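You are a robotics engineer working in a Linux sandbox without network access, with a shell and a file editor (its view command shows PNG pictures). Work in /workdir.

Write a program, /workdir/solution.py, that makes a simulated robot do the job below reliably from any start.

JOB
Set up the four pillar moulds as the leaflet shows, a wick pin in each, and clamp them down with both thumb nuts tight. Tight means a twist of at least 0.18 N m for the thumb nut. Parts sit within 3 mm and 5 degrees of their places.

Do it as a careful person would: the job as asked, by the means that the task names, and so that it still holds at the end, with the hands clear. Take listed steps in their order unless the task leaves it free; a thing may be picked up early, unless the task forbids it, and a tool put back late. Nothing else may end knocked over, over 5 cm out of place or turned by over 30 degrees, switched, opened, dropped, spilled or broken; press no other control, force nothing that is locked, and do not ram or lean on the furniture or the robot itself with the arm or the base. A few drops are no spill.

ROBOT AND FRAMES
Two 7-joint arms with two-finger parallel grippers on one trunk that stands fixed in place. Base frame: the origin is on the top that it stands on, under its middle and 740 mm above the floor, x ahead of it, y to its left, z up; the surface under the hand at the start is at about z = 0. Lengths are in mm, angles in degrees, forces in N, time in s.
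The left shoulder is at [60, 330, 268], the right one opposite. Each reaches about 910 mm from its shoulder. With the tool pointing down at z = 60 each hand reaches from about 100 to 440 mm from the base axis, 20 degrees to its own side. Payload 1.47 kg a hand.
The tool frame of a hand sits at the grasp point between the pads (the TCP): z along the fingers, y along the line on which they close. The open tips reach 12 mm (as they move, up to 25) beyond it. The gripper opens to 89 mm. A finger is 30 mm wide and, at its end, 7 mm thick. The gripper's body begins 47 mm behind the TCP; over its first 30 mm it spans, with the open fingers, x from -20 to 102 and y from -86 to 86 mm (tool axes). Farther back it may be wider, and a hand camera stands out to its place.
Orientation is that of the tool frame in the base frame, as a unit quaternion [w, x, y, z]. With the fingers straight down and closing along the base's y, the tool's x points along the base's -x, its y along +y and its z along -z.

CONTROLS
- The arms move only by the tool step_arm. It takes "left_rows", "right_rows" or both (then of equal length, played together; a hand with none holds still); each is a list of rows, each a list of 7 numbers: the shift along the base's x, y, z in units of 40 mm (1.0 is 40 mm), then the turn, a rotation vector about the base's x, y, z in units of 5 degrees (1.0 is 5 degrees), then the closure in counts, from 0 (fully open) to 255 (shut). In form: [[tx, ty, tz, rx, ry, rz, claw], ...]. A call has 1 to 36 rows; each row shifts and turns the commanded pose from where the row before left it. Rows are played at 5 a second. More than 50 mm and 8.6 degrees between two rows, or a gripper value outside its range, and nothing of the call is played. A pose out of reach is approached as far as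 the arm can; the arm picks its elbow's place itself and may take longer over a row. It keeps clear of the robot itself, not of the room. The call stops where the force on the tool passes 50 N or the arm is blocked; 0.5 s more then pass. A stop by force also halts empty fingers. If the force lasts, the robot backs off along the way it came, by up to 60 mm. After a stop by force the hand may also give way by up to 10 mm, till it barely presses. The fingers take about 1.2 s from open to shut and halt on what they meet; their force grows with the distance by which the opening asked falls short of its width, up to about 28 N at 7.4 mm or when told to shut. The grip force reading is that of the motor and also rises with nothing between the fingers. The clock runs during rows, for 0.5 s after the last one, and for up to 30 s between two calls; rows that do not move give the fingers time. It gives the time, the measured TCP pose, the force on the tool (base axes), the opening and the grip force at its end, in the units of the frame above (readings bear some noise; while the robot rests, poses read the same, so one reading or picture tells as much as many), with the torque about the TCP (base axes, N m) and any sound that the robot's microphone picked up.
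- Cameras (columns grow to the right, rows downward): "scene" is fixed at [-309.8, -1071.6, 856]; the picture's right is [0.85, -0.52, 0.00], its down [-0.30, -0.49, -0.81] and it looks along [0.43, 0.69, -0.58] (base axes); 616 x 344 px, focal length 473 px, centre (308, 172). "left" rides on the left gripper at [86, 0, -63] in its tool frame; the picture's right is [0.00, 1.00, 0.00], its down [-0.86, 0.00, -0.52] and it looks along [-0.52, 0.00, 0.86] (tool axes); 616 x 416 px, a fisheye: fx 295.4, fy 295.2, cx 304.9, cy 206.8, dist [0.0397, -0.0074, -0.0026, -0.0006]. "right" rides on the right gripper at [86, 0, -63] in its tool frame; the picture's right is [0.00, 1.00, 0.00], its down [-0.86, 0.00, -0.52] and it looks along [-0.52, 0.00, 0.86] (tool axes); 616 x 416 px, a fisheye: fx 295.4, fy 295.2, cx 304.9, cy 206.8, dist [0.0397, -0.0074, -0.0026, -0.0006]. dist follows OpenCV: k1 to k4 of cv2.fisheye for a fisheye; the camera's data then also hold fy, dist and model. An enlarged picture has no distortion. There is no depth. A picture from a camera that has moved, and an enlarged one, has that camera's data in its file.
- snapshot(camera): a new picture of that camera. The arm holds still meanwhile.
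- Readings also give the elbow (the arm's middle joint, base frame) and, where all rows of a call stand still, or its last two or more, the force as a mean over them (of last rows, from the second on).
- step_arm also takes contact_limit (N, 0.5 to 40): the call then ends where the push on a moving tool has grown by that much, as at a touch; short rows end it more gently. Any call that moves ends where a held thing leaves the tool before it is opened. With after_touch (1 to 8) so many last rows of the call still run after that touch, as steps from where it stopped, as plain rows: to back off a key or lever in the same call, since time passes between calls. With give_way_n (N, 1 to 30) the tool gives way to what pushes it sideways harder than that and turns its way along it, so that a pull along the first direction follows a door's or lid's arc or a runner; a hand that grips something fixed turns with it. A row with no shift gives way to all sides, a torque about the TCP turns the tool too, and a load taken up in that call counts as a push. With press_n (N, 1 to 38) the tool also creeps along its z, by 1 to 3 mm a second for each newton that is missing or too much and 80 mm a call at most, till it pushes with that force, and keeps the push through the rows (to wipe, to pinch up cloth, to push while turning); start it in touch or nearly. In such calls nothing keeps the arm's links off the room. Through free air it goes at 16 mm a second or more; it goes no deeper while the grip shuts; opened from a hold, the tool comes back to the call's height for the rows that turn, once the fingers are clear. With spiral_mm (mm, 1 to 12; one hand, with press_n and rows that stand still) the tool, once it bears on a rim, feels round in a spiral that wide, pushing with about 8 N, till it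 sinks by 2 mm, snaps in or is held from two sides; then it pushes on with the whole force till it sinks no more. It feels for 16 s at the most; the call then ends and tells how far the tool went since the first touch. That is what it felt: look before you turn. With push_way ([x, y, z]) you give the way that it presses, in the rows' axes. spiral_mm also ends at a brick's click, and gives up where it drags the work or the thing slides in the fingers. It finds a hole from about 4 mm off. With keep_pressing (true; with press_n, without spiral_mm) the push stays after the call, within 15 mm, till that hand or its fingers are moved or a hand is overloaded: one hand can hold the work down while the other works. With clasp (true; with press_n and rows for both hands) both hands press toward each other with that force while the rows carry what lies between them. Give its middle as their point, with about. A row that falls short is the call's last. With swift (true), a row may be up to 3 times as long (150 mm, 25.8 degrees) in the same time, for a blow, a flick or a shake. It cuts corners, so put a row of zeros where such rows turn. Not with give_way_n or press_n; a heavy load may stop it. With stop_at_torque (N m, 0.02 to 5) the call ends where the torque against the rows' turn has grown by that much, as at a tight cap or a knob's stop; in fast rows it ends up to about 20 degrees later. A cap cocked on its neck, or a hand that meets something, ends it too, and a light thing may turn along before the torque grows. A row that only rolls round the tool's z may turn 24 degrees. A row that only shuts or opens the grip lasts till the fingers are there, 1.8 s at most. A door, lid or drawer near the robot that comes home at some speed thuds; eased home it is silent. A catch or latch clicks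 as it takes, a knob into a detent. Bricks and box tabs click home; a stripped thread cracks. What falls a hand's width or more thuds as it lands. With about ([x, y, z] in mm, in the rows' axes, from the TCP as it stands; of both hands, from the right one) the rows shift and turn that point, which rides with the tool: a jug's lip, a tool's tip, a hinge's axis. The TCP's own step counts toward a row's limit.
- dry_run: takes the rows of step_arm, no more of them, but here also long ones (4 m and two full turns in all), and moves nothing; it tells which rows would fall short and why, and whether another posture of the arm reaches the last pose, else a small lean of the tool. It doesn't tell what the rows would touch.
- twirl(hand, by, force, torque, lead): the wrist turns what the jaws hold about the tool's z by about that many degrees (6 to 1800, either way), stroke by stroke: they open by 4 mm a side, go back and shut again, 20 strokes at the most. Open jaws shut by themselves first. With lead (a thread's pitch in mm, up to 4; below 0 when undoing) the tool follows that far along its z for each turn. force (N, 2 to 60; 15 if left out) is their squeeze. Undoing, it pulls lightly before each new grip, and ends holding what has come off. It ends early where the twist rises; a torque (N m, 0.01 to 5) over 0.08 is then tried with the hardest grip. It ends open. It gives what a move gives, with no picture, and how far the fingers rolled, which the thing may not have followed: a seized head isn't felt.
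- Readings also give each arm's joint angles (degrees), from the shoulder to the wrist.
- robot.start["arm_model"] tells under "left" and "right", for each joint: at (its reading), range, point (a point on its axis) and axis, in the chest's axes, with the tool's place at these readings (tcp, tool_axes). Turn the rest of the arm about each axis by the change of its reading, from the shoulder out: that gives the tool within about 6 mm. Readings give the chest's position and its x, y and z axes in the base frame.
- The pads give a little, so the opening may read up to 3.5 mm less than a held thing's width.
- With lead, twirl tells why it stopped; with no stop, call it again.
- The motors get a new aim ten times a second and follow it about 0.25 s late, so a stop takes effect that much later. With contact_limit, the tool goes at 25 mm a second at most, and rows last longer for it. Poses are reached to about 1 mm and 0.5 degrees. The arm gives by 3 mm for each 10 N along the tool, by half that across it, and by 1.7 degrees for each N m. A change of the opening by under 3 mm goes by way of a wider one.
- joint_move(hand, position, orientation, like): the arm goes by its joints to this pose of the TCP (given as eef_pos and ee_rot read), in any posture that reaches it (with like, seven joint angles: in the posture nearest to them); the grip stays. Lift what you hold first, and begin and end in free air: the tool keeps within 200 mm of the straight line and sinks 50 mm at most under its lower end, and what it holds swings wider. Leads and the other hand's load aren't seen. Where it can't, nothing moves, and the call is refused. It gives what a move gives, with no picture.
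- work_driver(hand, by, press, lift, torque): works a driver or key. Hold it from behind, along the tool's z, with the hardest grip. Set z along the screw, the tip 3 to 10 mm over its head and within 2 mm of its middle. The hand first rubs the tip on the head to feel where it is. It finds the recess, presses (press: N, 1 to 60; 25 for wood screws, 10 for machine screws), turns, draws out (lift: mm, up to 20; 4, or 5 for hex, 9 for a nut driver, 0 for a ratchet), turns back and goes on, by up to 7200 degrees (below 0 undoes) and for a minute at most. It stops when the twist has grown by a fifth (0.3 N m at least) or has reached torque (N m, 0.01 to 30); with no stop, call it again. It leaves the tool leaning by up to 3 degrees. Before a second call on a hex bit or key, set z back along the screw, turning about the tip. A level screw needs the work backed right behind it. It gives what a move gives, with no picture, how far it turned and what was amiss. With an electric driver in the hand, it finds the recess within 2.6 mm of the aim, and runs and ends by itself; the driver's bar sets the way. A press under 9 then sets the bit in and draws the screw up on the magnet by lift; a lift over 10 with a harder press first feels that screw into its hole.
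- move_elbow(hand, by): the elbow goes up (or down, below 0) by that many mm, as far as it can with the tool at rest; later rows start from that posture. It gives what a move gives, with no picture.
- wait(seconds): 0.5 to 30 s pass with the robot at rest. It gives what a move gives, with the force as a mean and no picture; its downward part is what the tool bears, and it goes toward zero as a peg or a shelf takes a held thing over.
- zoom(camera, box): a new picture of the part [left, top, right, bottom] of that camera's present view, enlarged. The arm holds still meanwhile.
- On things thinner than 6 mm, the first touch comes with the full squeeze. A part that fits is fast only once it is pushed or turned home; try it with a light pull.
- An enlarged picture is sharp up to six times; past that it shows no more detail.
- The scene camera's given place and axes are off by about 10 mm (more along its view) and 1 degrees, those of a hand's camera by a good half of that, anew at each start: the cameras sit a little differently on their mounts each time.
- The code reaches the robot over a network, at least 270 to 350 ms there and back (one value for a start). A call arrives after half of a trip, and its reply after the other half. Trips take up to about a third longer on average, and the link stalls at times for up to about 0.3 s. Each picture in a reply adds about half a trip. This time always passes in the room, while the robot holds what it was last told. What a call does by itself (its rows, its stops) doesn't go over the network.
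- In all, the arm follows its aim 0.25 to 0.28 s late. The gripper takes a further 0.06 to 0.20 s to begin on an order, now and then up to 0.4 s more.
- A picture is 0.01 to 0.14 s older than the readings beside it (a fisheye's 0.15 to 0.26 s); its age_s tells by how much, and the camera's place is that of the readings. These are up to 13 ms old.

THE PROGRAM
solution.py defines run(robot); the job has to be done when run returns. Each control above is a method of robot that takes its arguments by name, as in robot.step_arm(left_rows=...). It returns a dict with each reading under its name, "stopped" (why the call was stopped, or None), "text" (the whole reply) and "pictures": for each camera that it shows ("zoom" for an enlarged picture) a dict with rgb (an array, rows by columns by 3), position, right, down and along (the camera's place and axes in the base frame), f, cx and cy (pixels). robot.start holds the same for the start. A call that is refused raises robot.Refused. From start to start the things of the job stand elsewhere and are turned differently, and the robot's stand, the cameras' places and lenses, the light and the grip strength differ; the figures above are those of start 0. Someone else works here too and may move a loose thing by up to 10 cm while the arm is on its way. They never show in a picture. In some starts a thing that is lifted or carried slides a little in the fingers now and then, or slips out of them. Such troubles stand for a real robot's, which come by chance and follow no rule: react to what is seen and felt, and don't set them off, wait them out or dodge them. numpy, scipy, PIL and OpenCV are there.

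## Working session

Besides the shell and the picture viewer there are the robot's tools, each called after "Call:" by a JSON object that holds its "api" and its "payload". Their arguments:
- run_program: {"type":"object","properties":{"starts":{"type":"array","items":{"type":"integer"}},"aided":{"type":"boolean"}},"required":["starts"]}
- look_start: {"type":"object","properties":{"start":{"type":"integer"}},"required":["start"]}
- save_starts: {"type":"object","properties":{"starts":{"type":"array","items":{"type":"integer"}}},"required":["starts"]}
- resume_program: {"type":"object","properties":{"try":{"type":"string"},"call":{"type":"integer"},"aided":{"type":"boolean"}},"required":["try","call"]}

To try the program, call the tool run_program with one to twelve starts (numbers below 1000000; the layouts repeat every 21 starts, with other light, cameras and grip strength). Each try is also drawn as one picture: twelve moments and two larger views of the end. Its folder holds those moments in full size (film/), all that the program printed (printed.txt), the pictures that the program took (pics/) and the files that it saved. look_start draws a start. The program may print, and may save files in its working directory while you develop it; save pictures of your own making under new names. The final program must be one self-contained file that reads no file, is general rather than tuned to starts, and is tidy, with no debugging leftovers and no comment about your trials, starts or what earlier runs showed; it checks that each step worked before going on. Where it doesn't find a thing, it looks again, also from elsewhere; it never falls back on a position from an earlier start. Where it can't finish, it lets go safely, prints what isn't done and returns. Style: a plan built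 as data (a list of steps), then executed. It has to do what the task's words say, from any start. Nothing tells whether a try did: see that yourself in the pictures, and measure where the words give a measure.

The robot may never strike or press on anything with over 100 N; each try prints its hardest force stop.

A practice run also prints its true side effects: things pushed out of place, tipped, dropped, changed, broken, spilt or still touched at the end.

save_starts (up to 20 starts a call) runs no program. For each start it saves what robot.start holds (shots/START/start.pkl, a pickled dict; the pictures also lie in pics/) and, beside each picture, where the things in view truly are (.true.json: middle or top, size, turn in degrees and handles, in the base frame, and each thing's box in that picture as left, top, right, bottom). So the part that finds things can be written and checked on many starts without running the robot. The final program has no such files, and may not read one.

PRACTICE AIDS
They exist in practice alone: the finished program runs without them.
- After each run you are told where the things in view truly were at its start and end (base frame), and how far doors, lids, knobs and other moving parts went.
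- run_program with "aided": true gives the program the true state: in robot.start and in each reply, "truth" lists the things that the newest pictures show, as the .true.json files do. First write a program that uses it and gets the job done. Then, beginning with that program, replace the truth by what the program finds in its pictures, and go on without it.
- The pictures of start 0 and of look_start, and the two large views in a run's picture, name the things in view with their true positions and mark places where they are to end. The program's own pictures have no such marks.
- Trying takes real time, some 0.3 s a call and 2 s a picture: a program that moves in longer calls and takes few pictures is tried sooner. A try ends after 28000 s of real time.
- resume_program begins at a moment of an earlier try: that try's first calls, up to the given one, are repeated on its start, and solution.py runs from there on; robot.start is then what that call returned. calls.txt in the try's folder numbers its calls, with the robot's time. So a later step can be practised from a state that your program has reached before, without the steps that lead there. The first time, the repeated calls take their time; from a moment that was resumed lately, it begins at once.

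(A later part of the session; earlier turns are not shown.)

```bash
cd /workdir && cat src/d_vision.py src/e_arm.py
```

```text
# ------------------------------------------------- pictures and edge fitting

CHANNELS = {"red": (0.45, -0.55, -0.55), "yellow": (0.15, 0.15, -1.0), "green": (-0.9, 0.5, -0.25),
            "blue": (-0.75, -0.35, 0.45), "light": (0.33, 0.34, 0.33)}
SHIFT_X, SHIFT_Y, SHIFT_Z, TURN_X, TURN_Y, TURN_Z = np.eye(6)
FLAT = [SHIFT_X, SHIFT_Y]


class Mount:
    """What is learnt about a hand's camera: how it sits (shift and turn), and its arm's offset."""

    def __init__(self):
        self.error = np.zeros(9)


class View:
    """A picture of a hand camera, with its place and the pixels that the fingers hide."""

    def __init__(self, picture, mount, opening=FULL_OPENING):
        self.mount = mount
        self.rgb = picture["rgb"]
        axes = np.column_stack([picture[name] for name in ("right", "down", "along")])
        self.given = Pose(picture["position"], Rotation.from_matrix(axes).as_matrix())
        self.focal = np.array([picture["f"], picture.get("fy", picture["f"])])
        self.centre = np.array([picture["cx"], picture["cy"]])
        self.distortion = picture.get("dist") if picture.get("model") == "fisheye" else None
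        self.opening = opening
        self.open_pixels = self.mask_hand()

    @property
    def eye(self):
        error = self.mount.error
        return (self.given @ Pose(error[:3], turn(error[3:6]))).shifted(error[6:])

    @property
    def tool(self):
        return (self.given @ CAMERA_ON_TOOL.inverse()).shifted(self.mount.error[6:])

    def project(self, points):
        eye = self.eye
        local = (points - eye.at) @ eye.axes
        if self.distortion is None:
            return self.centre + self.focal * local[..., :2] / np.maximum(local[..., 2:], 1e-3)
        radius = np.hypot(local[..., :1], local[..., 1:2]) + 1e-9
        angle = np.arctan2(radius, local[..., 2:])
        bent = angle * np.polyval([*self.distortion[::-1], 1], np.minimum(angle, 1.3) ** 2)
        return self.centre + self.focal * local[..., :2] * bent / radius

    def frame_mask(self):
        rows, columns = self.rgb.shape[:2]
        mask = np.zeros((rows, columns), np.uint8)
        mask[3:-3, 3:-3] = 1
        if self.distortion is not None:
            v, u = np.mgrid[:rows, :columns]
            mask[np.hypot(u - self.centre[0], v - self.centre[1]) > 1.07 * self.focal[0]] = 0
        return mask

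    def mask_hand(self):
        return self.blank(self.frame_mask(), finger_hulls(self.opening) + [PALM_HULL], self.tool)

    def blank(self, mask, hulls, pose, margin=1.2):
        for hull in hulls:
            grown = hull + margin * np.sign(hull - hull.mean(axis=0))
            pixels = np.clip(self.project(pose.apply(grown)), -5000, 5000).astype(np.int32)
            cv2.fillConvexPoly(mask, cv2.convexHull(pixels), 0)
        return mask

    def without(self, parts):
        """The same view with these parts blanked from it."""
        view = copy(self)
        view.open_pixels = self.open_pixels.copy()
        for part in parts:
            view.blank(view.open_pixels, part.hulls(), part.pose, 3)
        return view

    def sample(self, image, pixels, smooth=True):
        flat = np.clip(pixels, -9, 2000).astype(np.float32).reshape(len(pixels), -1, 2)
        values = cv2.remap(image, flat, None, cv2.INTER_LINEAR if smooth else cv2.INTER_NEAREST)
        return values.reshape(pixels.shape[:-1] + image.shape[2:])

    def shows(self, pixels):
        return self.sample(self.open_pixels, pixels, smooth=False) > 0


def hidden_by(blocks, eye, points):
    """Which points lie behind one of the blocks."""
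    hidden = np.zeros(len(points), bool)
    ray = eye - points
    for block in blocks:
        low, high = ((level - points[:, 2]) / np.maximum(ray[:, 2], 1e-3) for level in (block.bottom, block.top))
        nearest = np.sum((block.at - points)[:, :2] * ray[:, :2], axis=1) / (np.sum(ray[:, :2] ** 2, axis=1) + 1e-9)
        for share in (np.clip(nearest, low, high), high):
            hidden |= (high > 0.005) & (block.beside(points + np.clip(share, 0.005, 1)[:, None] * ray) < 0)
    return hidden


class Scan:
    """The edge strength along short lines across a shape's edges, as one view shows them."""

    def __init__(self, view, shape, pose, reach, blocks=()):
        self.view, eye = view, view.eye
        points, tangents, outward, signs = shape.seen_from(
            pose.inverse().apply(eye.at), np.linalg.norm(eye.at - pose.at) < 0.45 * view.focal[0])
        world = pose.apply(points)
        pixels = view.project(world)
        keep = view.shows(pixels) & ~hidden_by(blocks, eye.at, world) if len(points) else np.zeros(0, bool)
        self.count = int(keep.sum())
        self.share = self.count / max(len(points), 1)
        if self.count < 8:
            self.count = 0
            return
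        self.points, world, self.pixels, signs = points[keep], world[keep], pixels[keep], signs[keep]
        along = unit(view.project(world + 0.1 * tangents[keep] @ pose.axes.T) - self.pixels)
        across = along[:, ::-1] * [1, -1]
        out = view.project(world + 0.1 * outward[keep] @ pose.axes.T) - self.pixels
        self.across = across * np.where(np.sum(across * out, axis=1) < 0, -1, 1)[:, None]
        self.scale = float(np.median(np.linalg.norm(world - eye.at, axis=1)) / view.focal[0])    # mm a pixel
        steps = int(2 * reach / self.scale) + 8
        self.offsets = np.arange(-steps, steps + 1) * 0.5
        lines = self.pixels[:, None] + self.offsets[:, None] * self.across[:, None]
        width = np.clip(0.5 / self.scale, 0.7, 2.5)
        rgb = np.mean([view.sample(view.rgb, lines + side * width * along[:, None]) for side in (-1, 0, 1)], axis=0)
        blur = np.clip(0.35 / self.scale, 1.3, 3.0)
        slope = ndimage.gaussian_filter1d(rgb, blur, axis=1, order=1, mode="nearest") * blur
        if shape.channel == "grey":
            strength = np.sqrt(np.mean(slope ** 2, axis=2))
        else:
            slope = slope @ CHANNELS[shape.channel]
            strength = np.where(signs[:, None] == 0, np.abs(slope), np.maximum(-signs[:, None] * slope, 0))
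        self.strength = strength / (0.012 * (rgb.mean(axis=(1, 2))[:, None] + 40)) * view.shows(lines)

    def misfit(self, pose, found):
        """Distances (mm) from the shape's edges at this pose to the found ones."""
        moved = self.view.project(pose.apply(self.points)) - self.pixels
        return (np.sum(moved * self.across, axis=1) - found) * self.scale

    def gradient(self, pose, freedoms):
        return np.column_stack([self.misfit(pose.nudged(0.1 * freedom), 0) / 0.1 for freedom in freedoms])

    def votes(self, shifts, coarseness):
        """Summed support for each row of edge shifts (mm)."""
        support = self.strength / (self.strength + 2.5)
        support = ndimage.maximum_filter1d(support, 1 + 2 * int(coarseness / self.scale), axis=1)
        column = np.rint(2 * shifts / self.scale).astype(int) + len(self.offsets) // 2
        return support[np.arange(self.count), np.clip(column, 0, len(self.offsets) - 1)].sum(axis=1)

    def peaks(self, spread):
        """Offset (pixels) and weight of the clearest edge near each point."""
        middle = self.strength[:, 1:-1]
        is_peak = (middle >= self.strength[:, :-2]) & (middle > self.strength[:, 2:])
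        nearness = np.exp(-0.5 * (self.offsets[1:-1] / max(spread / self.scale, 1.2)) ** 2)
        best = np.argmax(is_peak * np.sqrt(middle) * nearness, axis=1) + 1
        left, top, right = (self.strength[np.arange(self.count), best + k] for k in (-1, 0, 1))
        found = self.offsets[best] + 0.25 * np.clip((right - left) / np.maximum(2 * top - left - right, 1e-6), -1, 1)
        return found, np.clip(top - 0.7, 0, 1) * is_peak[np.arange(self.count), best - 1]


@dataclass
class Fit:
    pose: Pose
    quality: float = 0.0     # share of the edges in view that were found where they belong
    points: int = 0
    scans: tuple = ()

    @property
    def share(self):
        """How much of the shape was in sight in the best of the views."""
        return max((scan.share for scan in self.scans), default=0.0)


def fit(shape, pose, views, freedoms, spans, blocks=(), guesses=1):
    """Move a shape till its edges lie on those in the views.

    `freedoms` are the ways in which it may move (rows for Pose.nudged) and `spans` how far it
    is searched along each; a span of 0 leaves that freedom to the final, local adjustment.
    With several `guesses`, that many rough matches and the given pose are followed up.
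    """
    freedoms, spans = np.array(freedoms, float), np.array(spans, float)
    size = np.abs(shape.samples[:, 0]).max()
    lever = np.linalg.norm(freedoms[:, :3], axis=1) + np.radians(np.linalg.norm(freedoms[:, 3:], axis=1)) * size

    def scans_at(reach):
        return [scan for scan in (Scan(view, shape, pose, reach, blocks) for view in views) if scan.count]

    if (spans * lever).max() > 0.6:
        scans = scans_at(np.linalg.norm(spans * lever))
        if not scans:
            return Fit(pose)
        cells = 8 if np.count_nonzero(spans) < 4 else 4
        grid = np.stack(np.meshgrid(*[np.linspace(-span, span, 2 * cells + 1 if span else 1) for span in spans]), -1)
        grid = grid.reshape(-1, len(spans))
        coarseness = (spans * lever).max() / cells
        votes = sum(scan.votes(grid @ scan.gradient(pose, freedoms).T, coarseness) for scan in scans)
        votes = votes - 1e-3 * np.abs(grid).sum(axis=1)
        fits = [fit(shape, pose, views, freedoms, spans * 0, blocks)] if guesses > 1 else []
        for _ in range(guesses):
            best = grid[np.argmax(votes)]
            votes[np.all(np.abs(grid - best) <= 0.3 * spans, axis=1)] = 0
            fits.append(fit(shape, pose.nudged(best @ freedoms), views, freedoms, spans * 0.25, blocks))
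        return max(fits, key=lambda found: found.quality - 0.01 * np.linalg.norm(found.pose.at - pose.at))
    for spread in (0.7, 0.5, 0.35, 0.25):
        scans = scans_at(1.5)
        if not scans:
            return Fit(pose)
        found = [scan.peaks(spread) for scan in scans]
        gradient = np.vstack([scan.gradient(pose, freedoms) for scan in scans])
        gap = np.concatenate([offset * scan.scale for scan, (offset, _) in zip(scans, found)])
        blur = np.concatenate([np.full(scan.count, max(spread, 0.6 * scan.scale)) for scan in scans])
        clarity = np.concatenate([weight for _, weight in found])
        change = np.zeros(len(freedoms))
        for _ in range(4):
            weight = clarity / (blur ** 2 + (gap - gradient @ change) ** 2) ** 2 * blur ** 2
            change = np.linalg.solve(gradient.T * weight @ gradient + 0.3 * np.diag(lever ** 2), gradient.T * weight @ gap)
        pose = pose.nudged(change @ freedoms)
    close = np.abs(gap - gradient @ change) < np.maximum(0.5, 1.7 * blur)
    return Fit(pose, float(np.mean(clarity * close)), len(gap), scans)


def calibrate(mounts, sightings):
    """Adjust the camera mounts and the places of upright parts together.

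    `sightings` pairs each part with the scans in which it was found.
    """
    rows = [(index, scan, *scan.peaks(max(0.5, 1.2 * scan.scale)))
            for index, (_, scans) in enumerate(sightings) for scan in scans]
    prior = np.tile([4, 4, 8, 0.6, 0.6, 0.6, 0.5, 0.5, 0.5], len(mounts))
    starts = [part.pose for part, _ in sightings]

    def unpack(values):
        for mount, error in zip(mounts, values[:len(prior)].reshape(-1, 9)):
            mount.error = error.copy()
        return [start.shifted([*shift, 0]) for start, shift in zip(starts, values[len(prior):].reshape(-1, 2))]

    def misfit(values):
        poses = unpack(values)
        gaps = [scan.misfit(poses[index], found) * clarity / (0.25 + 0.4 * scan.scale)
                for index, scan, found, clarity in rows]
        gaps = np.concatenate(gaps)
        return np.concatenate([0.3 * np.sign(gaps) * np.sqrt(np.log1p(gaps ** 2)), values[:len(prior)] / prior,
                               values[len(prior):] / 20])

    first = np.concatenate([mount.error for mount in mounts] + [np.zeros(2 * len(sightings))])
    solution = least_squares(lambda step: misfit(first + step - 1), np.ones(len(first)), diff_step=1e-3, max_nfev=8)
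    for (part, _), pose in zip(sightings, unpack(first + solution.x - 1)):
        part.pose = pose


# ------------------------------------------------------------------ the arms

SIDES = ("left", "right")
OTHER = {"left": "right", "right": "left"}
SHOULDER = {"left": np.array([60.0, 330, 268]), "right": np.array([60.0, -330, 268])}
JOINT_SIGNS = {"left": np.array([-1, 1, -1, 1, -1, 1, -1]), "right": np.ones(7)}
JOINT_RANGES = np.array([[-175, 175], [-116, 118], [-175, 175], [-3, 181], [-175, 175], [-95, 178], [-175, 175]])
BRACKET = Block(np.array([-38.0, 0, 0]), 5, 109, (108, 23), bottom=88)       # on the mast; it juts out over the table
ROBOT_BLOCKS = [Block(np.zeros(3), 52, 48), Block(np.zeros(3), 8, 88, (28, 28)), BRACKET,       # the mast
                Block(np.array([-22.0, 0, 0]), 17, 220, (18, 0)),
                *(Block(at, radius, top) for at in SHOULDER.values() for radius, top in ((64, 16), (48, 330)))]     # the columns
UPPER_ARM, FOREARM, WRIST = np.array([52.5, 0, 293]), np.array([-77.5, 0, 342.5]), np.array([-76, 0, 246.8])
CLAW_STEP = 0.349        # mm of opening for each count of closure
MOST_ROWS = 36           # in one call


class Trouble(Exception):
    """A step did not go as it should have."""


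class Refusal(Trouble):
    """The robot did not take a call."""


class Stuck(Exception):
    """The job cannot go on."""


def side_for(point):
    """The side of the arm that is nearer to a point."""
    return "left" if point[1] > 0 else "right"


def tool_pose(at, yaw, tilt=0.0):
    """The tool pointing down; at yaw 0 its camera is on the robot's side, and a tilt lifts the camera."""
    return Pose(at, turn_z(yaw) @ turn_y(tilt) @ POINTING_DOWN)


@dataclass
class Posture:
    joints: np.ndarray
    strain: float
    elbow_height: float


def posture(side, pose):
    """The easiest elbow-up posture for a tool pose, or None."""
    def about(axis, angles):
        return Rotation.from_rotvec(np.outer(angles, np.eye(3)[axis])).as_matrix()

    def dot(a, b):
        return np.sum(a * b, axis=1, keepdims=True)

    def frame(first, second):
        return np.stack([first, second, np.cross(first, second)], axis=2)

    roll = np.radians(np.tile(np.arange(-168, 169, 3.0), 2))
    branch = np.repeat([1, -1], len(roll) // 2)[:, None]
    hand = pose.axes @ np.diag([-1, -1, 1]) @ about(2, -roll)
    wrist = pose.at - hand @ WRIST - SHOULDER[side]
    bend = (dot(wrist, wrist)[:, 0] - UPPER_ARM @ UPPER_ARM - FOREARM @ FOREARM) \
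        / (2 * np.linalg.norm(UPPER_ARM) * np.linalg.norm(FOREARM))
    elbow = np.arccos(np.clip(bend, -1, 1)) + np.arctan2(*UPPER_ARM[::2]) - np.arctan2(*FOREARM[::2])
    forearm = about(1, elbow)
    line, own_line = unit(wrist), unit(UPPER_ARM + forearm @ FOREARM)
    own_side = forearm[:, :, 2] - dot(forearm[:, :, 2], own_line) * own_line
    pitch_axis = hand[:, :, 1] - dot(hand[:, :, 1], line) * line
    swing = -dot(forearm[:, :, 2], own_line) * dot(hand[:, :, 1], line) \
        / np.sqrt(dot(own_side, own_side) * dot(pitch_axis, pitch_axis) + 1e-12)
    sideways = np.clip(swing, -1, 1) * unit(pitch_axis) \
        + branch * np.sqrt(np.clip(1 - swing ** 2, 0, 1)) * np.cross(line, unit(pitch_axis))
    upper = frame(line, sideways) @ frame(own_line, unit(own_side)).transpose(0, 2, 1)
    rest = (upper @ forearm).transpose(0, 2, 1) @ hand
    way = np.where(upper[:, 2, 0] > 0, -1, 1)
    joints = np.degrees(np.column_stack([
        np.arctan2(way * upper[:, 1, 2], way * upper[:, 0, 2]), way * np.arccos(np.clip(upper[:, 2, 2], -1, 1)),
        np.arctan2(way * upper[:, 2, 1], -way * upper[:, 2, 0]), elbow,
        np.arctan2(-rest[:, 0, 1], rest[:, 1, 1]), np.arctan2(-rest[:, 2, 0], rest[:, 2, 2]), roll]))
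    usable = (np.abs(bend) < 0.995) & (np.abs(swing[:, 0]) <= 1) & ((upper @ UPPER_ARM)[:, 2] > 60) \
        & np.all((joints > JOINT_RANGES[:, 0] + 2) & (joints < JOINT_RANGES[:, 1] - 2), axis=1)
    if not usable.any():
        return None
    size = np.abs(joints[usable])
    strain = size[:, 2] + size[:, 4] + 3 * np.maximum(size[:, 3] - 170, 0) + 2 * np.maximum(45 - size[:, 3], 0) \
        + np.maximum(size[:, 6] - 150, 0)
    best = np.flatnonzero(usable)[np.argmin(strain)]
    return Posture(joints[best] * JOINT_SIGNS[side], strain.min(), SHOULDER[side][2] + upper[best, 2] @ UPPER_ARM)


class Link:
    """The way to the robot; it keeps the newest readings."""

    def __init__(self, robot):
        self.robot, self.readings = robot, robot.start

    def call(self, control, **arguments):
        try:
            reply = getattr(self.robot, control)(**arguments)
        except self.robot.Refused as reason:
            raise Refusal(f"{control} was refused ({reason})") from reason
        if "left_eef_pos" in reply:
            self.readings = reply
        return reply


class Arm:
    """One arm with its gripper and camera.  Poses are in the frame that the cameras agree on."""

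    def __init__(self, link, side):
        self.link, self.side = link, side
        self.mount = Mount()
        self.claw = 0.0
        self.biases = []
        self.lens = link.readings["pictures"][side]
        self.view_of(self.lens)

    def reading(self, name):
        return np.array(self.link.readings[f"{self.side}_{name}"], float)

    @property
    def bias(self):
        return np.mean(self.biases, axis=0) + self.mount.error[6:]

    @property
    def pose(self):
        axes = Rotation.from_quat(np.roll(self.reading("ee_rot"), -1)).as_matrix()
        return Pose(self.reading("eef_pos") + self.bias, axes)

    @property
    def opening(self):
        return float(self.reading("grip_width"))

    @property
    def sag(self):
        """How much lower the elbow is than it need be."""
        best = posture(self.side, self.pose)
        return best.elbow_height - self.reading("elbow")[2] if best else 0.0

    def is_wound_up(self, by):
        """Whether the elbow has drifted so many degrees farther round than it need be."""
        joints, best = np.abs(self.reading("joint angles")), posture(self.side, self.pose)
        return best is None or joints[0] > 140 or joints[2] > abs(best.joints[2]) + by or self.sag > 3 * by

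    def lift_elbow(self):
        if self.sag > 40:
            self.link.call("move_elbow", hand=self.side, by=float(self.sag))
            log("elbow", self.sag, self.reading("joint angles"), self.link.readings["stopped"])

    def view_of(self, picture):
        view = View(picture, self.mount, self.opening)
        self.biases.append(view.tool.at - self.mount.error[6:] - self.reading("eef_pos"))
        return view

    def snapshot(self):
        return self.view_of(self.link.call("snapshot", camera=self.side)["pictures"][self.side])

    def zoom(self, points):
        """An enlarged picture that takes in these points."""
        camera = (self.pose @ CAMERA_ON_TOOL).shifted(-self.mount.error[6:])
        whole = View({**self.lens, "position": camera.at, **dict(zip(("right", "down", "along"), camera.axes.T))},
                     self.mount)
        limit = np.array(whole.rgb.shape[1::-1])
        pixels = np.clip(whole.project(points), 0, limit)
        half = np.clip(np.ptp(pixels, axis=0).max() / 2 + 6, 50, limit[1] / 2)
        middle = np.clip((pixels.min(axis=0) + pixels.max(axis=0)) / 2, half, limit - half)
        box = [int(value) for value in (*(middle - half), *(middle + half))]
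        return self.view_of(self.link.call("zoom", camera=self.side, box=box)["pictures"]["zoom"])

    def rows_along(self, poses, stride=42.0, swing=8.0):
        """Rows for step_arm that lead from the present pose through these poses."""
        poses = [self.pose, *poses]
        moves = np.array([[*(b.at - a.at), *turn_between(a.axes, b.axes)] for a, b in zip(poses, poses[1:])])
        lengths = np.maximum(np.linalg.norm(moves[:, :3], axis=1) / stride, np.linalg.norm(moves[:, 3:], axis=1) / swing)
        rows = []
        for move, count in zip(moves, np.maximum(np.ceil(lengths), 1).astype(int)):
            rows += [[*(move[:3] / count / 40), *(move[3:] / count / 5), self.claw]] * count
        return [[float(value) for value in row] for row in rows]

    def play(self, rows, **options):
        """Play rows; tells why they were stopped, if they were."""
        for first in range(0, len(rows), MOST_ROWS):
            batch = rows[first:first + MOST_ROWS]
            aim = self.pose.at + 40 * np.sum(batch, axis=0)[:3]
            reply = self.link.call("step_arm", **{f"{self.side}_rows": batch}, **options)
            if reply["stopped"]:
                log("stopped", reply["stopped"], reply.get("sound"), quiet="contact_limit" in options)
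                return reply["stopped"]
            if not options and np.linalg.norm(self.pose.at - aim) > 8:
                log("short", self.pose.at, aim, len(batch), self.reading("joint angles"), reply["text"][:500].replace("\n", " "))
                return "it fell short"
        return None

    def still(self, count=1, **options):
        return self.play([[0, 0, 0, 0, 0, 0, self.claw]] * count, **options)

    def move(self, *poses, stride=42.0, swing=8.0):
        """Go through free air."""
        stopped = self.play(self.rows_along(poses, stride, swing))
        if stopped:
            raise Trouble(f"the {self.side} arm did not get through ({stopped})")

    def feel(self, pose, limit, stride=4.0):
        """Go toward a pose till the tool meets something; tells whether it did."""
        return self.play(self.rows_along([pose], stride, 2.0), contact_limit=limit) is not None

    def settle(self, pose, within=0.35):
        """Take out what the last move fell short by."""
        for gain in (1.0, 0.7, 0.7):
            now = self.pose
            change = np.concatenate([pose.at - now.at, turn_between(now.axes, pose.axes)])
            if np.linalg.norm(change * [1, 1, 0.4, 1.2, 1.2, 1.2]) < within:
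                return
            self.move(now.nudged(gain * change))

    def reaches(self, poses):
        """Whether the arm could go through these poses."""
        rows = self.rows_along(poses, 1000.0, 90.0)
        reply = self.link.call("dry_run", **{f"{self.side}_rows": rows})
        log("dry", len(rows), reply["text"][:300], quiet="fall short" not in reply["text"])
        return "fall short" not in reply["text"]

    def jump(self, pose):
        """Go by the joints into the easiest posture for a pose in free air; tells whether it could."""
        best = posture(self.side, pose)
        if best is None:
            return False
        try:
            reply = self.link.call("joint_move", hand=self.side, position=(pose.at - self.bias).tolist(),
                                   orientation=np.roll(Rotation.from_matrix(pose.axes).as_quat(), 1).tolist(),
                                   like=best.joints.tolist())
        except Refusal:
            return False
        if reply["stopped"]:
            raise Trouble(f"the {self.side} arm did not get through ({reply['stopped']})")
        return True

    def twirl(self, degrees, **options):
        """Screw what lies between the fingers in or out; tells why that stopped early, if it did."""
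        reply = self.link.call("twirl", hand=self.side, by=float(degrees), lead=float(np.sign(degrees) * PITCH), **options)
        log("twirl", degrees, reply.get("fingers rolled"), reply["stopped"], reply.get("heard"), self.pose.at, self.opening, reply["time"])
        self.aim_fingers(max(self.opening, 42))
        return reply["stopped"]

    def aim_fingers(self, opening):
        """The opening that the next rows ask for."""
        self.claw = float(np.clip((FULL_OPENING - opening) / CLAW_STEP, 0, 255))

    def set_fingers(self, opening):
        """Open the fingers this far, or shut them (0), and wait till they are there or bear on something."""
        self.aim_fingers(opening)
        for _ in range(3):
            self.still()
            if self.opening > opening - 3 if opening else self.reading("finger_force") > 12:
                return
            log("fingers", opening, self.opening, self.reading("finger_force"))
```

```bash
cd /workdir && cat src/h_hands.py src/i_survey.py
```

```text
# --------------------------------------------------- carrying and setting down

MIRROR = {"left": 1, "right": -1}
SAFE_Z = 118.0       # finger tips at this height pass over every loose part
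PIN_SWING = 2.3      # from the camera, a pin's disc that has swung farther looks just like one that has slid


class Unclear(Trouble):
    """A picture does not tell how a part sits in the fingers."""


class Astray(Trouble):
    """A part is not where it was thought to be."""

    def __init__(self, part, how="is not where it was"):
        super().__init__(f"the {part} {how}")
        self.part = part


def rest_pose(side):
    return tool_pose([200, 700 * MIRROR[side], 380], -110 * MIRROR[side])


class Hands:
    """Both arms, one at work and the other out of the way, and what the working one holds."""

    def __init__(self, robot, scene):
        self.link, self.scene = Link(robot), scene
        self.arms = {side: Arm(self.link, side) for side in SIDES}
        self.arm = None
        self.load = self.hold = None       # the part in the hand, and its pose in the tool frame
        self.failed = []                   # the grasps that were tried in vain

    @property
    def side(self):
        return self.arm and self.arm.side

    def unfold(self):
        """Bring both arms from wherever they are to their rest poses."""
        for arm in self.arms.values():
            arm.move(Pose([*arm.pose.at[:2], max(arm.pose.at[2], 360)], arm.pose.axes))
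        waiting = [side for side in SIDES[::-1] if not self.arms[side].jump(rest_pose(side))]
        if not all(self.arms[side].jump(rest_pose(side)) for side in waiting):
            raise Trouble("the arms found no way to their rest poses")

    def park(self):
        """Take the working arm out of the way, and leave it in an easy posture."""
        arm = self.arm
        if arm and (not self.try_travel(rest_pose(arm.side)) or arm.is_wound_up(15)):
            self.rise(380)
            if not arm.jump(rest_pose(arm.side)) and apart(arm.pose.at, rest_pose(arm.side).at) > 20:
                raise Trouble(f"the {arm.side} arm found no way aside")
        self.arm = None

    def use(self, side):
        if self.arm is not self.arms[side] or self.arm.is_wound_up(55):
            log("park", self.arm and (self.arm.side, self.arm.reading("joint angles")), quiet=self.arm is not self.arms[side])
            self.park()
        self.arm = self.arms[side]

    def step_out(self):
        """Draw the hand and its load out from under the mast's bracket, if they are there."""
        pose = self.arm.pose
        aside = way_out(pose, pose.apply(self.body()))
        if aside is not None and aside.any():
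            self.arm.move(pose.shifted(2 * UP), pose.shifted(2 * UP + aside), stride=8)

    def lift(self, by):
        """Lift the load a little, and tell whether it came; one that is caught on something is set back."""
        start = self.arm.pose
        self.arm.move(start.shifted(UP * by), stride=by / 2)
        caught = self.arm.reading("ft_force")[2] < (-6 if self.load.kind == "bar" else -4)
        log("lift", self.arm.pose.at - start.at, self.arm.reading("ft_force"), quiet=not caught)
        if caught:
            self.arm.move(start, stride=3)
        return not caught

    def rise(self, height):
        """Go straight up."""
        self.step_out()
        pose = self.arm.pose
        if pose.at[2] < height:
            self.arm.play(self.arm.rows_along([pose.shifted(UP * min(20, height - pose.at[2]))], 10))
            outward = (pose.at - SHOULDER[self.side]) * [1, 1, 0]
            at = pose.at + unit(outward) * 20 * (np.linalg.norm(outward) < 150)
            self.arm.play(self.arm.rows_along([Pose([*at[:2], height], pose.axes)]))

    def withdraw(self):
        """Lift the hand clear; fingers that hold no known load are first opened a little."""
        if self.arm:
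            if self.load is None and self.arm.claw > 250:
                self.arm.set_fingers(min(self.arm.opening + 14, FULL_OPENING))
            self.rise(250 if self.load else 200)

    def body(self):
        """Points all over the hand and its load, in the tool frame."""
        points = hand_points(round(max(self.arm.opening, FULL_OPENING - CLAW_STEP * self.arm.claw)), 10)
        return np.vstack([points, self.hold.apply(surface(self.load.hulls(), 8))]) if self.load else points

    def route(self, goal, onward=()):
        """A clear way to a pose from which the arm can go on through the `onward` poses; empty if there is none."""
        arm = self.arm
        for poses in islice(routes(self.scene, arm.side, arm.pose, goal, self.body(), self.load), 4):
            if arm.reaches([*poses[::1 + len(poses) // (28 - len(onward))], *poses[-2:], *onward]):
                return poses
        return []

    def try_travel(self, goal, onward=()):
        """Go to a pose if there is a way, in legs short enough to keep the elbow from drifting far."""
        poses = self.route(goal, onward)
        for leg in np.array_split(poses, len(poses) // 16 + 1) if poses else ():
            self.arm.move(*leg)
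            self.arm.lift_elbow()
        return bool(poses)

    def travel(self, goal):
        if not self.try_travel(goal):
            raise Trouble(f"the {self.arm.side} arm found no route")

    def look_at(self, points, yaws, height=75.0):
        """An enlarged picture of these points from above, with the first of the tool yaws that will do; or None."""
        side = self.arm.side
        self.arm.aim_fingers(FULL_OPENING)
        middle = np.array([*(points.min(axis=0) + points.max(axis=0))[:2] / 2, max(points[:, 2].max() + height, 175)])
        middle += unit((middle - SHOULDER[side]) * [1, 1, 0]) * max(INNER_REACH - apart(middle, SHOULDER[side]), 0)
        for yaw in yaws:
            goal = tool_pose(middle + turn_z(yaw) @ [15, 0, 0], yaw)
            if 8 < spin(side, goal) < 352 and self.scene.room(goal.apply(self.body()), self.scene.blocks()) > 10 \
                    and self.try_travel(goal):
                return self.arm.zoom(points)
        return None

    def sight(self, part, pick, least):
        """Find a part under the hand anew; gives the view and the pose for the grip, moved along with the part."""
        view = self.arm.snapshot()
        freedoms, spans = (ways(pick, "y"), [2]) if part.kind == "bar" else (FLAT, [5, 5])
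        found = fit(part.shape, part.pose, [view], freedoms, spans, self.scene.blocks_near(part, part.pose.at))
        log("see", part, found.pose.at - part.pose.at, found.quality, view=view, items=[(part.shape, found.pose)])
        if found.share < 0.15:       # it is hidden from here
            return view, pick
        if found.quality < least:
            raise Astray(part)
        if found.quality > 0.5:
            pick, part.pose = pick.shifted(found.pose.at - part.pose.at), found.pose
        return view, pick

    def approach(self, options):
        """Go over the part by the first of the grasps that the arm can carry through, and give that one."""
        options = sorted(options, key=lambda grasp: grasp.cost + 15 * sum(map(grasp.is_like, self.failed)))
        first = options[0].side
        for grasp in [*[option for option in options if option.side == first][:5], *options[:12]]:
            self.use(grasp.side)
            self.arm.aim_fingers(open_width(grasp.part, grasp.play))
            lowest = grasp.pick.apply(self.body())[:, 2].min()
            onward = [grasp.pick.shifted(grasp.aside), grasp.pick][not grasp.aside.any():]
            if grasp.drop:
                onward += [*arc(grasp.side, grasp.pick, grasp.drop, 230, 0)[::6], grasp.drop.shifted(UP * 90), grasp.drop]
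            if self.try_travel(grasp.pick.shifted(grasp.aside + UP * (max(SAFE_Z, grasp.part.top + 10) - lowest)), onward):
                log("==", grasp.part, grasp.side, grasp.cost, np.linalg.norm(grasp.aside), tool_yaw(grasp.pick), 180 - grasp.pick.lean, self.link.readings["time"], self.arm.reading("joint angles").round())
                return grasp
        return None

    def take(self, grasp, review, least):
        """Take a part from the pose over it, if it shows there with the `least` quality; `review` is given that view."""
        part, arm = grasp.part, self.arm
        self.failed.append(grasp)
        view, pick = self.sight(part, grasp.pick, least)
        review(view, part)
        over = grasp.aside + UP * (part.top + 8 - pick.apply(self.body())[:, 2].min())
        if arm.pose.at[2] > (pick.at + over)[2] + 30:
            arm.move(pick.shifted(over))
            _, pick = self.sight(part, pick, 0.6 * least)
        arm.settle(pick.shifted(over), 0.7)
        if grasp.aside.any() and arm.feel(pick.shifted(grasp.aside + UP), 6) or arm.feel(pick, 6):
            log("bump", arm.pose.at - pick.at, arm.reading("ft_force"))
            if arm.pose.at[2] > pick.at[2] + 2.5 or apart(arm.pose.at, pick.at) > 4:
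                raise Astray(part)
            arm.move(arm.pose.shifted(0.5 * UP))
        arm.settle(Pose([*pick.at[:2], arm.pose.at[2]], pick.axes), 1.1)
        arm.set_fingers(0)
        log("grip", arm.opening, arm.reading("finger_force"), arm.pose.at - pick.at, arm.reading("ft_force"))
        if abs(arm.opening + 1.2 - part.width) > 3.2:
            raise Astray(part)
        self.load, self.hold = part, part.hold_in(arm.pose)
        self.step_out()
        if not self.lift(12):
            self.let_go()
            raise Astray(part, "is caught on something")
        self.failed.pop()

    @property
    def load_pose(self):
        return self.arm.pose @ self.hold

    def holds_on(self):
        return self.arm.opening > self.load.width - 4

    def measure_load(self):
        """Find how the part sits in the fingers now, as it may have slid.  Of the bar, too little shows for that."""
        part, points = self.load, self.load.outline(self.load_pose)
        if not self.holds_on():
            raise Astray(part)
        if part.kind == "bar":
            return
        view = self.arm.zoom(np.vstack([points, points - UP * 14]))
        view.open_pixels = view.frame_mask()
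        tool, shape = view.tool, HELD_PIN_SHAPE if part.kind == "pin" else part.shape
        pads, across = tool.apply(UP * 12), tool.axes[:, 1]
        names = {"pin": "zy", "nut": "zyY"}.get(part.kind, "zyYx")     # what the picture can tell apart

        def attempt(names, slide, rock, span):
            pose = Pose(pads - UP * slide, turn(across * rock)) @ (tool @ self.hold).shifted(-pads)
            freedoms = dict(z=SHIFT_Z, y=ways(tool, "y")[0], x=ways(tool, "x")[0], Y=turning(across, pads, pose))
            spans = dict(z=span, y=0.2 * span * (part.kind == "pin"), x=0.6 * span, Y=span)
            return fit(shape, pose, [view], [freedoms[name] for name in names], [spans[name] for name in names], guesses=3)

        if part.kind == "pin":
            found = attempt("yY", 0, 0, 5)
            hold = tool.inverse() @ found.pose
            log("swing", hold.at - self.hold.at, found.quality, view=view, items=[(shape, found.pose)])
            if found.quality > 0.6 and -7 < hold.at[0] - self.hold.at[0] < PIN_SWING:
                self.hold = hold
                return
        slides = [slide for slide in (0, 7, 14, 21, 28) if slide <= part.height * 0.8 + 4]
        fits = [attempt(names, 0, 0, 0)]
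        if fits[0].quality < 0.85:
            fits += [attempt(names, slide, 0, 5) for slide in slides]
        if max(found.quality for found in fits) < (0.5 if part.kind == "pin" else 0.85):
            fits += [attempt("zyY" if part.kind == "pin" else names, slide, rock, 5)
                     for slide in slides[:2] for rock in (0, 8, -8)]
        found = max(fits, key=lambda found: found.quality - 0.06 * min(np.linalg.norm(found.pose.at - fits[0].pose.at), 1.4))
        log("hold", (tool.inverse() @ found.pose).at - self.hold.at, turn_between(self.hold.axes, (tool.inverse() @ found.pose).axes), fits[0].quality, found.quality, view=view, items=[(shape, found.pose)])
        if found.quality >= 0.5:
            self.hold = tool.inverse() @ found.pose
        if found.quality < 0.5 or part.kind == "pin":
            raise Unclear(f"the {part} does not sit well in the fingers")

    def look_past_load(self, points):
        """An enlarged picture of these points, with the load blanked from it."""
        view = self.arm.zoom(points)
        view.blank(view.open_pixels, self.load.hulls(), self.load_pose)
        return view

    def tool_for(self, seat, like):
        """The tool pose near `like` that brings the load upright onto a seat."""
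        held = like @ self.hold
        axes = turn(unit(np.cross(held.axes[:, 2], UP)) * held.lean) @ held.axes
        if self.load.kind == "bar":
            axes = turn_z(held.yaw + wrap(2 * (seat.yaw - held.yaw)) / 2)
        return Pose(seat.at, axes) @ self.hold.inverse()

    def let_go(self):
        """Open the fingers and draw them off the load, first sideways if it leans on one of them."""
        part, arm = self.load, self.arm
        part.pose, self.load = self.load_pose, None
        rolled = abs(arm.pose.axes[2, 1]) > 0.3
        start = arm.pose.shifted(-arm.pose.axes[:, 2] * [22, 22, 8] * rolled)
        arm.set_fingers(open_width(part, 2 if rolled else 5))
        clear = start.shifted(UP * (part.top + 6 - start.apply(self.body())[:, 2].min()))
        arm.play(arm.rows_along([start, clear][not rolled:], 3 if rolled else 12) + [[0, 0, 0.6, 0, 0, 0, arm.claw]])

    def resting(self, spot, axes):
        """The pose in which a tool of this orientation brings its load down on a spot of the table."""
        load = Pose(0 * UP, axes) @ self.hold
        fingers = hand_points(open_width(self.load, 3), 5) @ axes[2]
        low = min(self.load.outline(load)[:, 2].min(), fingers.min() - 1.2)
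        return Pose([*(spot - load.apply(UP * self.load.height / 2))[:2], -low], axes)

    def put_aside(self, taker=None):
        """Set the load down on a free spot of the table; if not upright, then so that it can be righted from there."""
        part, scene, side = self.load, self.scene, self.side
        body, blocks = self.hold.apply(surface(part.hulls(), 8)), scene.blocks([part])

        def drops(spot, quarters, axes):
            tools = [self.resting(spot, turn_z(yaw) @ axes) for yaw in range(0, 360, 10)]
            tools = [tool for tool in tools if tool.apply(body)[:, 2].min() < 9 and scene.room(tool.apply(body) + UP, blocks) > 15]
            for tool, _ in sorted(rated(scene, part, side, tools, 3, spot), key=lambda option: option[1])[::4]:
                part.pose = (tool @ self.hold).shifted(-UP * tool.apply(body)[:, 2].min())
                if not quarters or any(grasp.cost < QUARTER_COST * quarters - 25 for grasp in grasps(scene, part, None, (40, 50), side)):
                    yield spot, tool

        for quarters, axes in landings(part, self.hold):
            options = (islice(drops(spot, quarters, axes), 2) for spot in free_spots(scene, part, side, taker or side))
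            for spot, drop in islice(chain.from_iterable(options), 8):
                if self.try_travel(drop.shifted(UP * 65), [drop]):
                    return self.lower_onto(spot, drop)
        raise Trouble(f"there is no place to put the {part} down")

    def lower_onto(self, spot, drop):
        part, arm = self.load, self.arm
        try:
            self.measure_load()
        except Unclear:
            pass                                  # it is let down by touch all the same
        options = [turn_z(tool_yaw(drop)) @ axes for _, axes in landings(part, self.hold)]
        options = [axes for axes in options if np.linalg.norm(turn_between(axes, drop.axes)) < 12] or [drop.axes]
        down = self.resting(spot, options[0])
        arm.move(down.shifted(UP * 30), stride=25)
        arm.settle(down.shifted(UP * 30), 0.8)
        standing = part.outline(down @ self.hold)[:, 2].min() < 0.5 or part.kind == "bar"
        arm.feel(down.shifted(-UP * (down.apply(hand_points(round(part.width), 5))[:, 2].min() + 1) * standing), 4, 2.5)
        log("down", arm.pose.at - down.at, part.outline(self.load_pose)[:, 2].min(), arm.reading("ft_force"))
        if not self.holds_on():
            raise Astray(part)
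        self.let_go()
        part.pose = part.pose.shifted(-UP * part.outline(part.pose)[:, 2].min())
        if part.kind == "bar" or part.upright:       # it settles on its underside
            part.pose = Pose((part.pose.at if part.upright else part.middle) * [1, 1, 0], turn_z(part.pose.yaw))


# ---------------------------------------------------------------- the survey

STATIONS = [(330, 520, 200), (130, 560, 130), (450, 430, 60), (590, 400, 180), (330, 250, 180), (170, 100, 170),
            (350, 0, 90), (430, 130, 20)]        # x, y and tool yaw of the left camera; the right one's are mirrored
STATION_Z, STATION_TILT = 410.0, 20.0


def station_pose(side, station, twist):
    x, y, yaw = station
    tool = tool_pose(np.zeros(3), (yaw + twist) * MIRROR[side], STATION_TILT)
    return tool.shifted([x, y * MIRROR[side], STATION_Z] - tool.apply(CAMERA_ON_TOOL.at))


def station_views(hands, twist=0, near=None, count=2 * len(STATIONS)):
    """Pictures from over the table: from all stations, or from those nearest to a point."""
    poses = [(side, station_pose(side, station, twist)) for side in SIDES[::-1] for station in STATIONS]
    if near is not None:
        reach = sorted(apart(pose.at, near) for _, pose in poses)[count - 1]
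        poses = [(side, pose) for side, pose in poses if apart(pose.at, near) <= reach]
    views = []
    for side, pose in sorted(poses, key=lambda item: hands.arms[item[0]] is not hands.arm):
        hands.use(side)
        hands.arm.aim_fingers(FULL_OPENING)
        if hands.try_travel(pose):
            views.append(hands.arm.snapshot())
            log("station", side, view=views[-1])
    return views


def close_views(hands, side):
    """Enlarged pictures of one coloured part from all round, to calibrate a camera on."""
    hands.use(side)
    rings = [part for part in hands.scene.parts if part.kind in RINGS]
    views = []
    for ring in sorted(rings, key=lambda ring: apart(ring.pose.at, (270, 30 * MIRROR[side])))[:3]:
        direction = heading(ring.pose.at - SHOULDER[side])
        points = ring.pose.apply(np.concatenate(ring.hulls()) * 1.3)
        for angle in (30, 130, 230, 330):
            view = hands.look_at(points, [direction + angle], 160)
            if view and fit(ring.shape, ring.pose, [view], FLAT, [5, 5]).quality > 0.5:
                views.append(view)
                log("close", side, view=view, items=[(ring.shape, ring.pose)])
        if len(views) >= 3:
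            break
    return views


def survey(hands):
    """Calibrate the cameras and find the kit, the leaflet and whatever else takes up room."""
    scene, mounts = hands.scene, [arm.mount for arm in hands.arms.values()]
    hands.unfold()
    views = station_views(hands)
    rings = rough_rings(views)
    learn_mounts(mounts, views, rings, ((16, 0.3), (6, 0.5), (3, 0.7)))
    groups = [[Part(kind, colour) for kind in RINGS for colour in COLOURS], [Part("plate")],
              [Part("tube", colour) for colour in COLOURS], [Part("bar")], [Part("pin") for _ in range(4)],
              [Part("nut") for _ in range(2)]]
    parts, scene.leaflet = [], find_leaflet(views)
    for twist in (35, -35, None):
        for index, group in enumerate(groups):
            groups[index] = locate(group, views, parts, clear_of_leaflet(scene.leaflet, MAP) > 10)
            parts += [part for part in group if part not in groups[index]]
        missing = [str(part) for group in groups for part in group]
        if not missing:
            break
        if twist is None:
            raise Stuck(f"not found: {', '.join(missing)}")
        views += station_views(hands, twist)
    scene.parts = parts
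    log("leaflet", scene.leaflet.at, scene.leaflet.yaw)
    scene.carve(views)
    for side in sorted(SIDES, key=lambda side: side != hands.arm.side):
        views += close_views(hands, side)
    learn_mounts(mounts, views, [part for part in parts if part.kind in RINGS], ((5, 0.6), (1.5, 0.7)))
    log("mounts", *[mount.error for mount in mounts])
```

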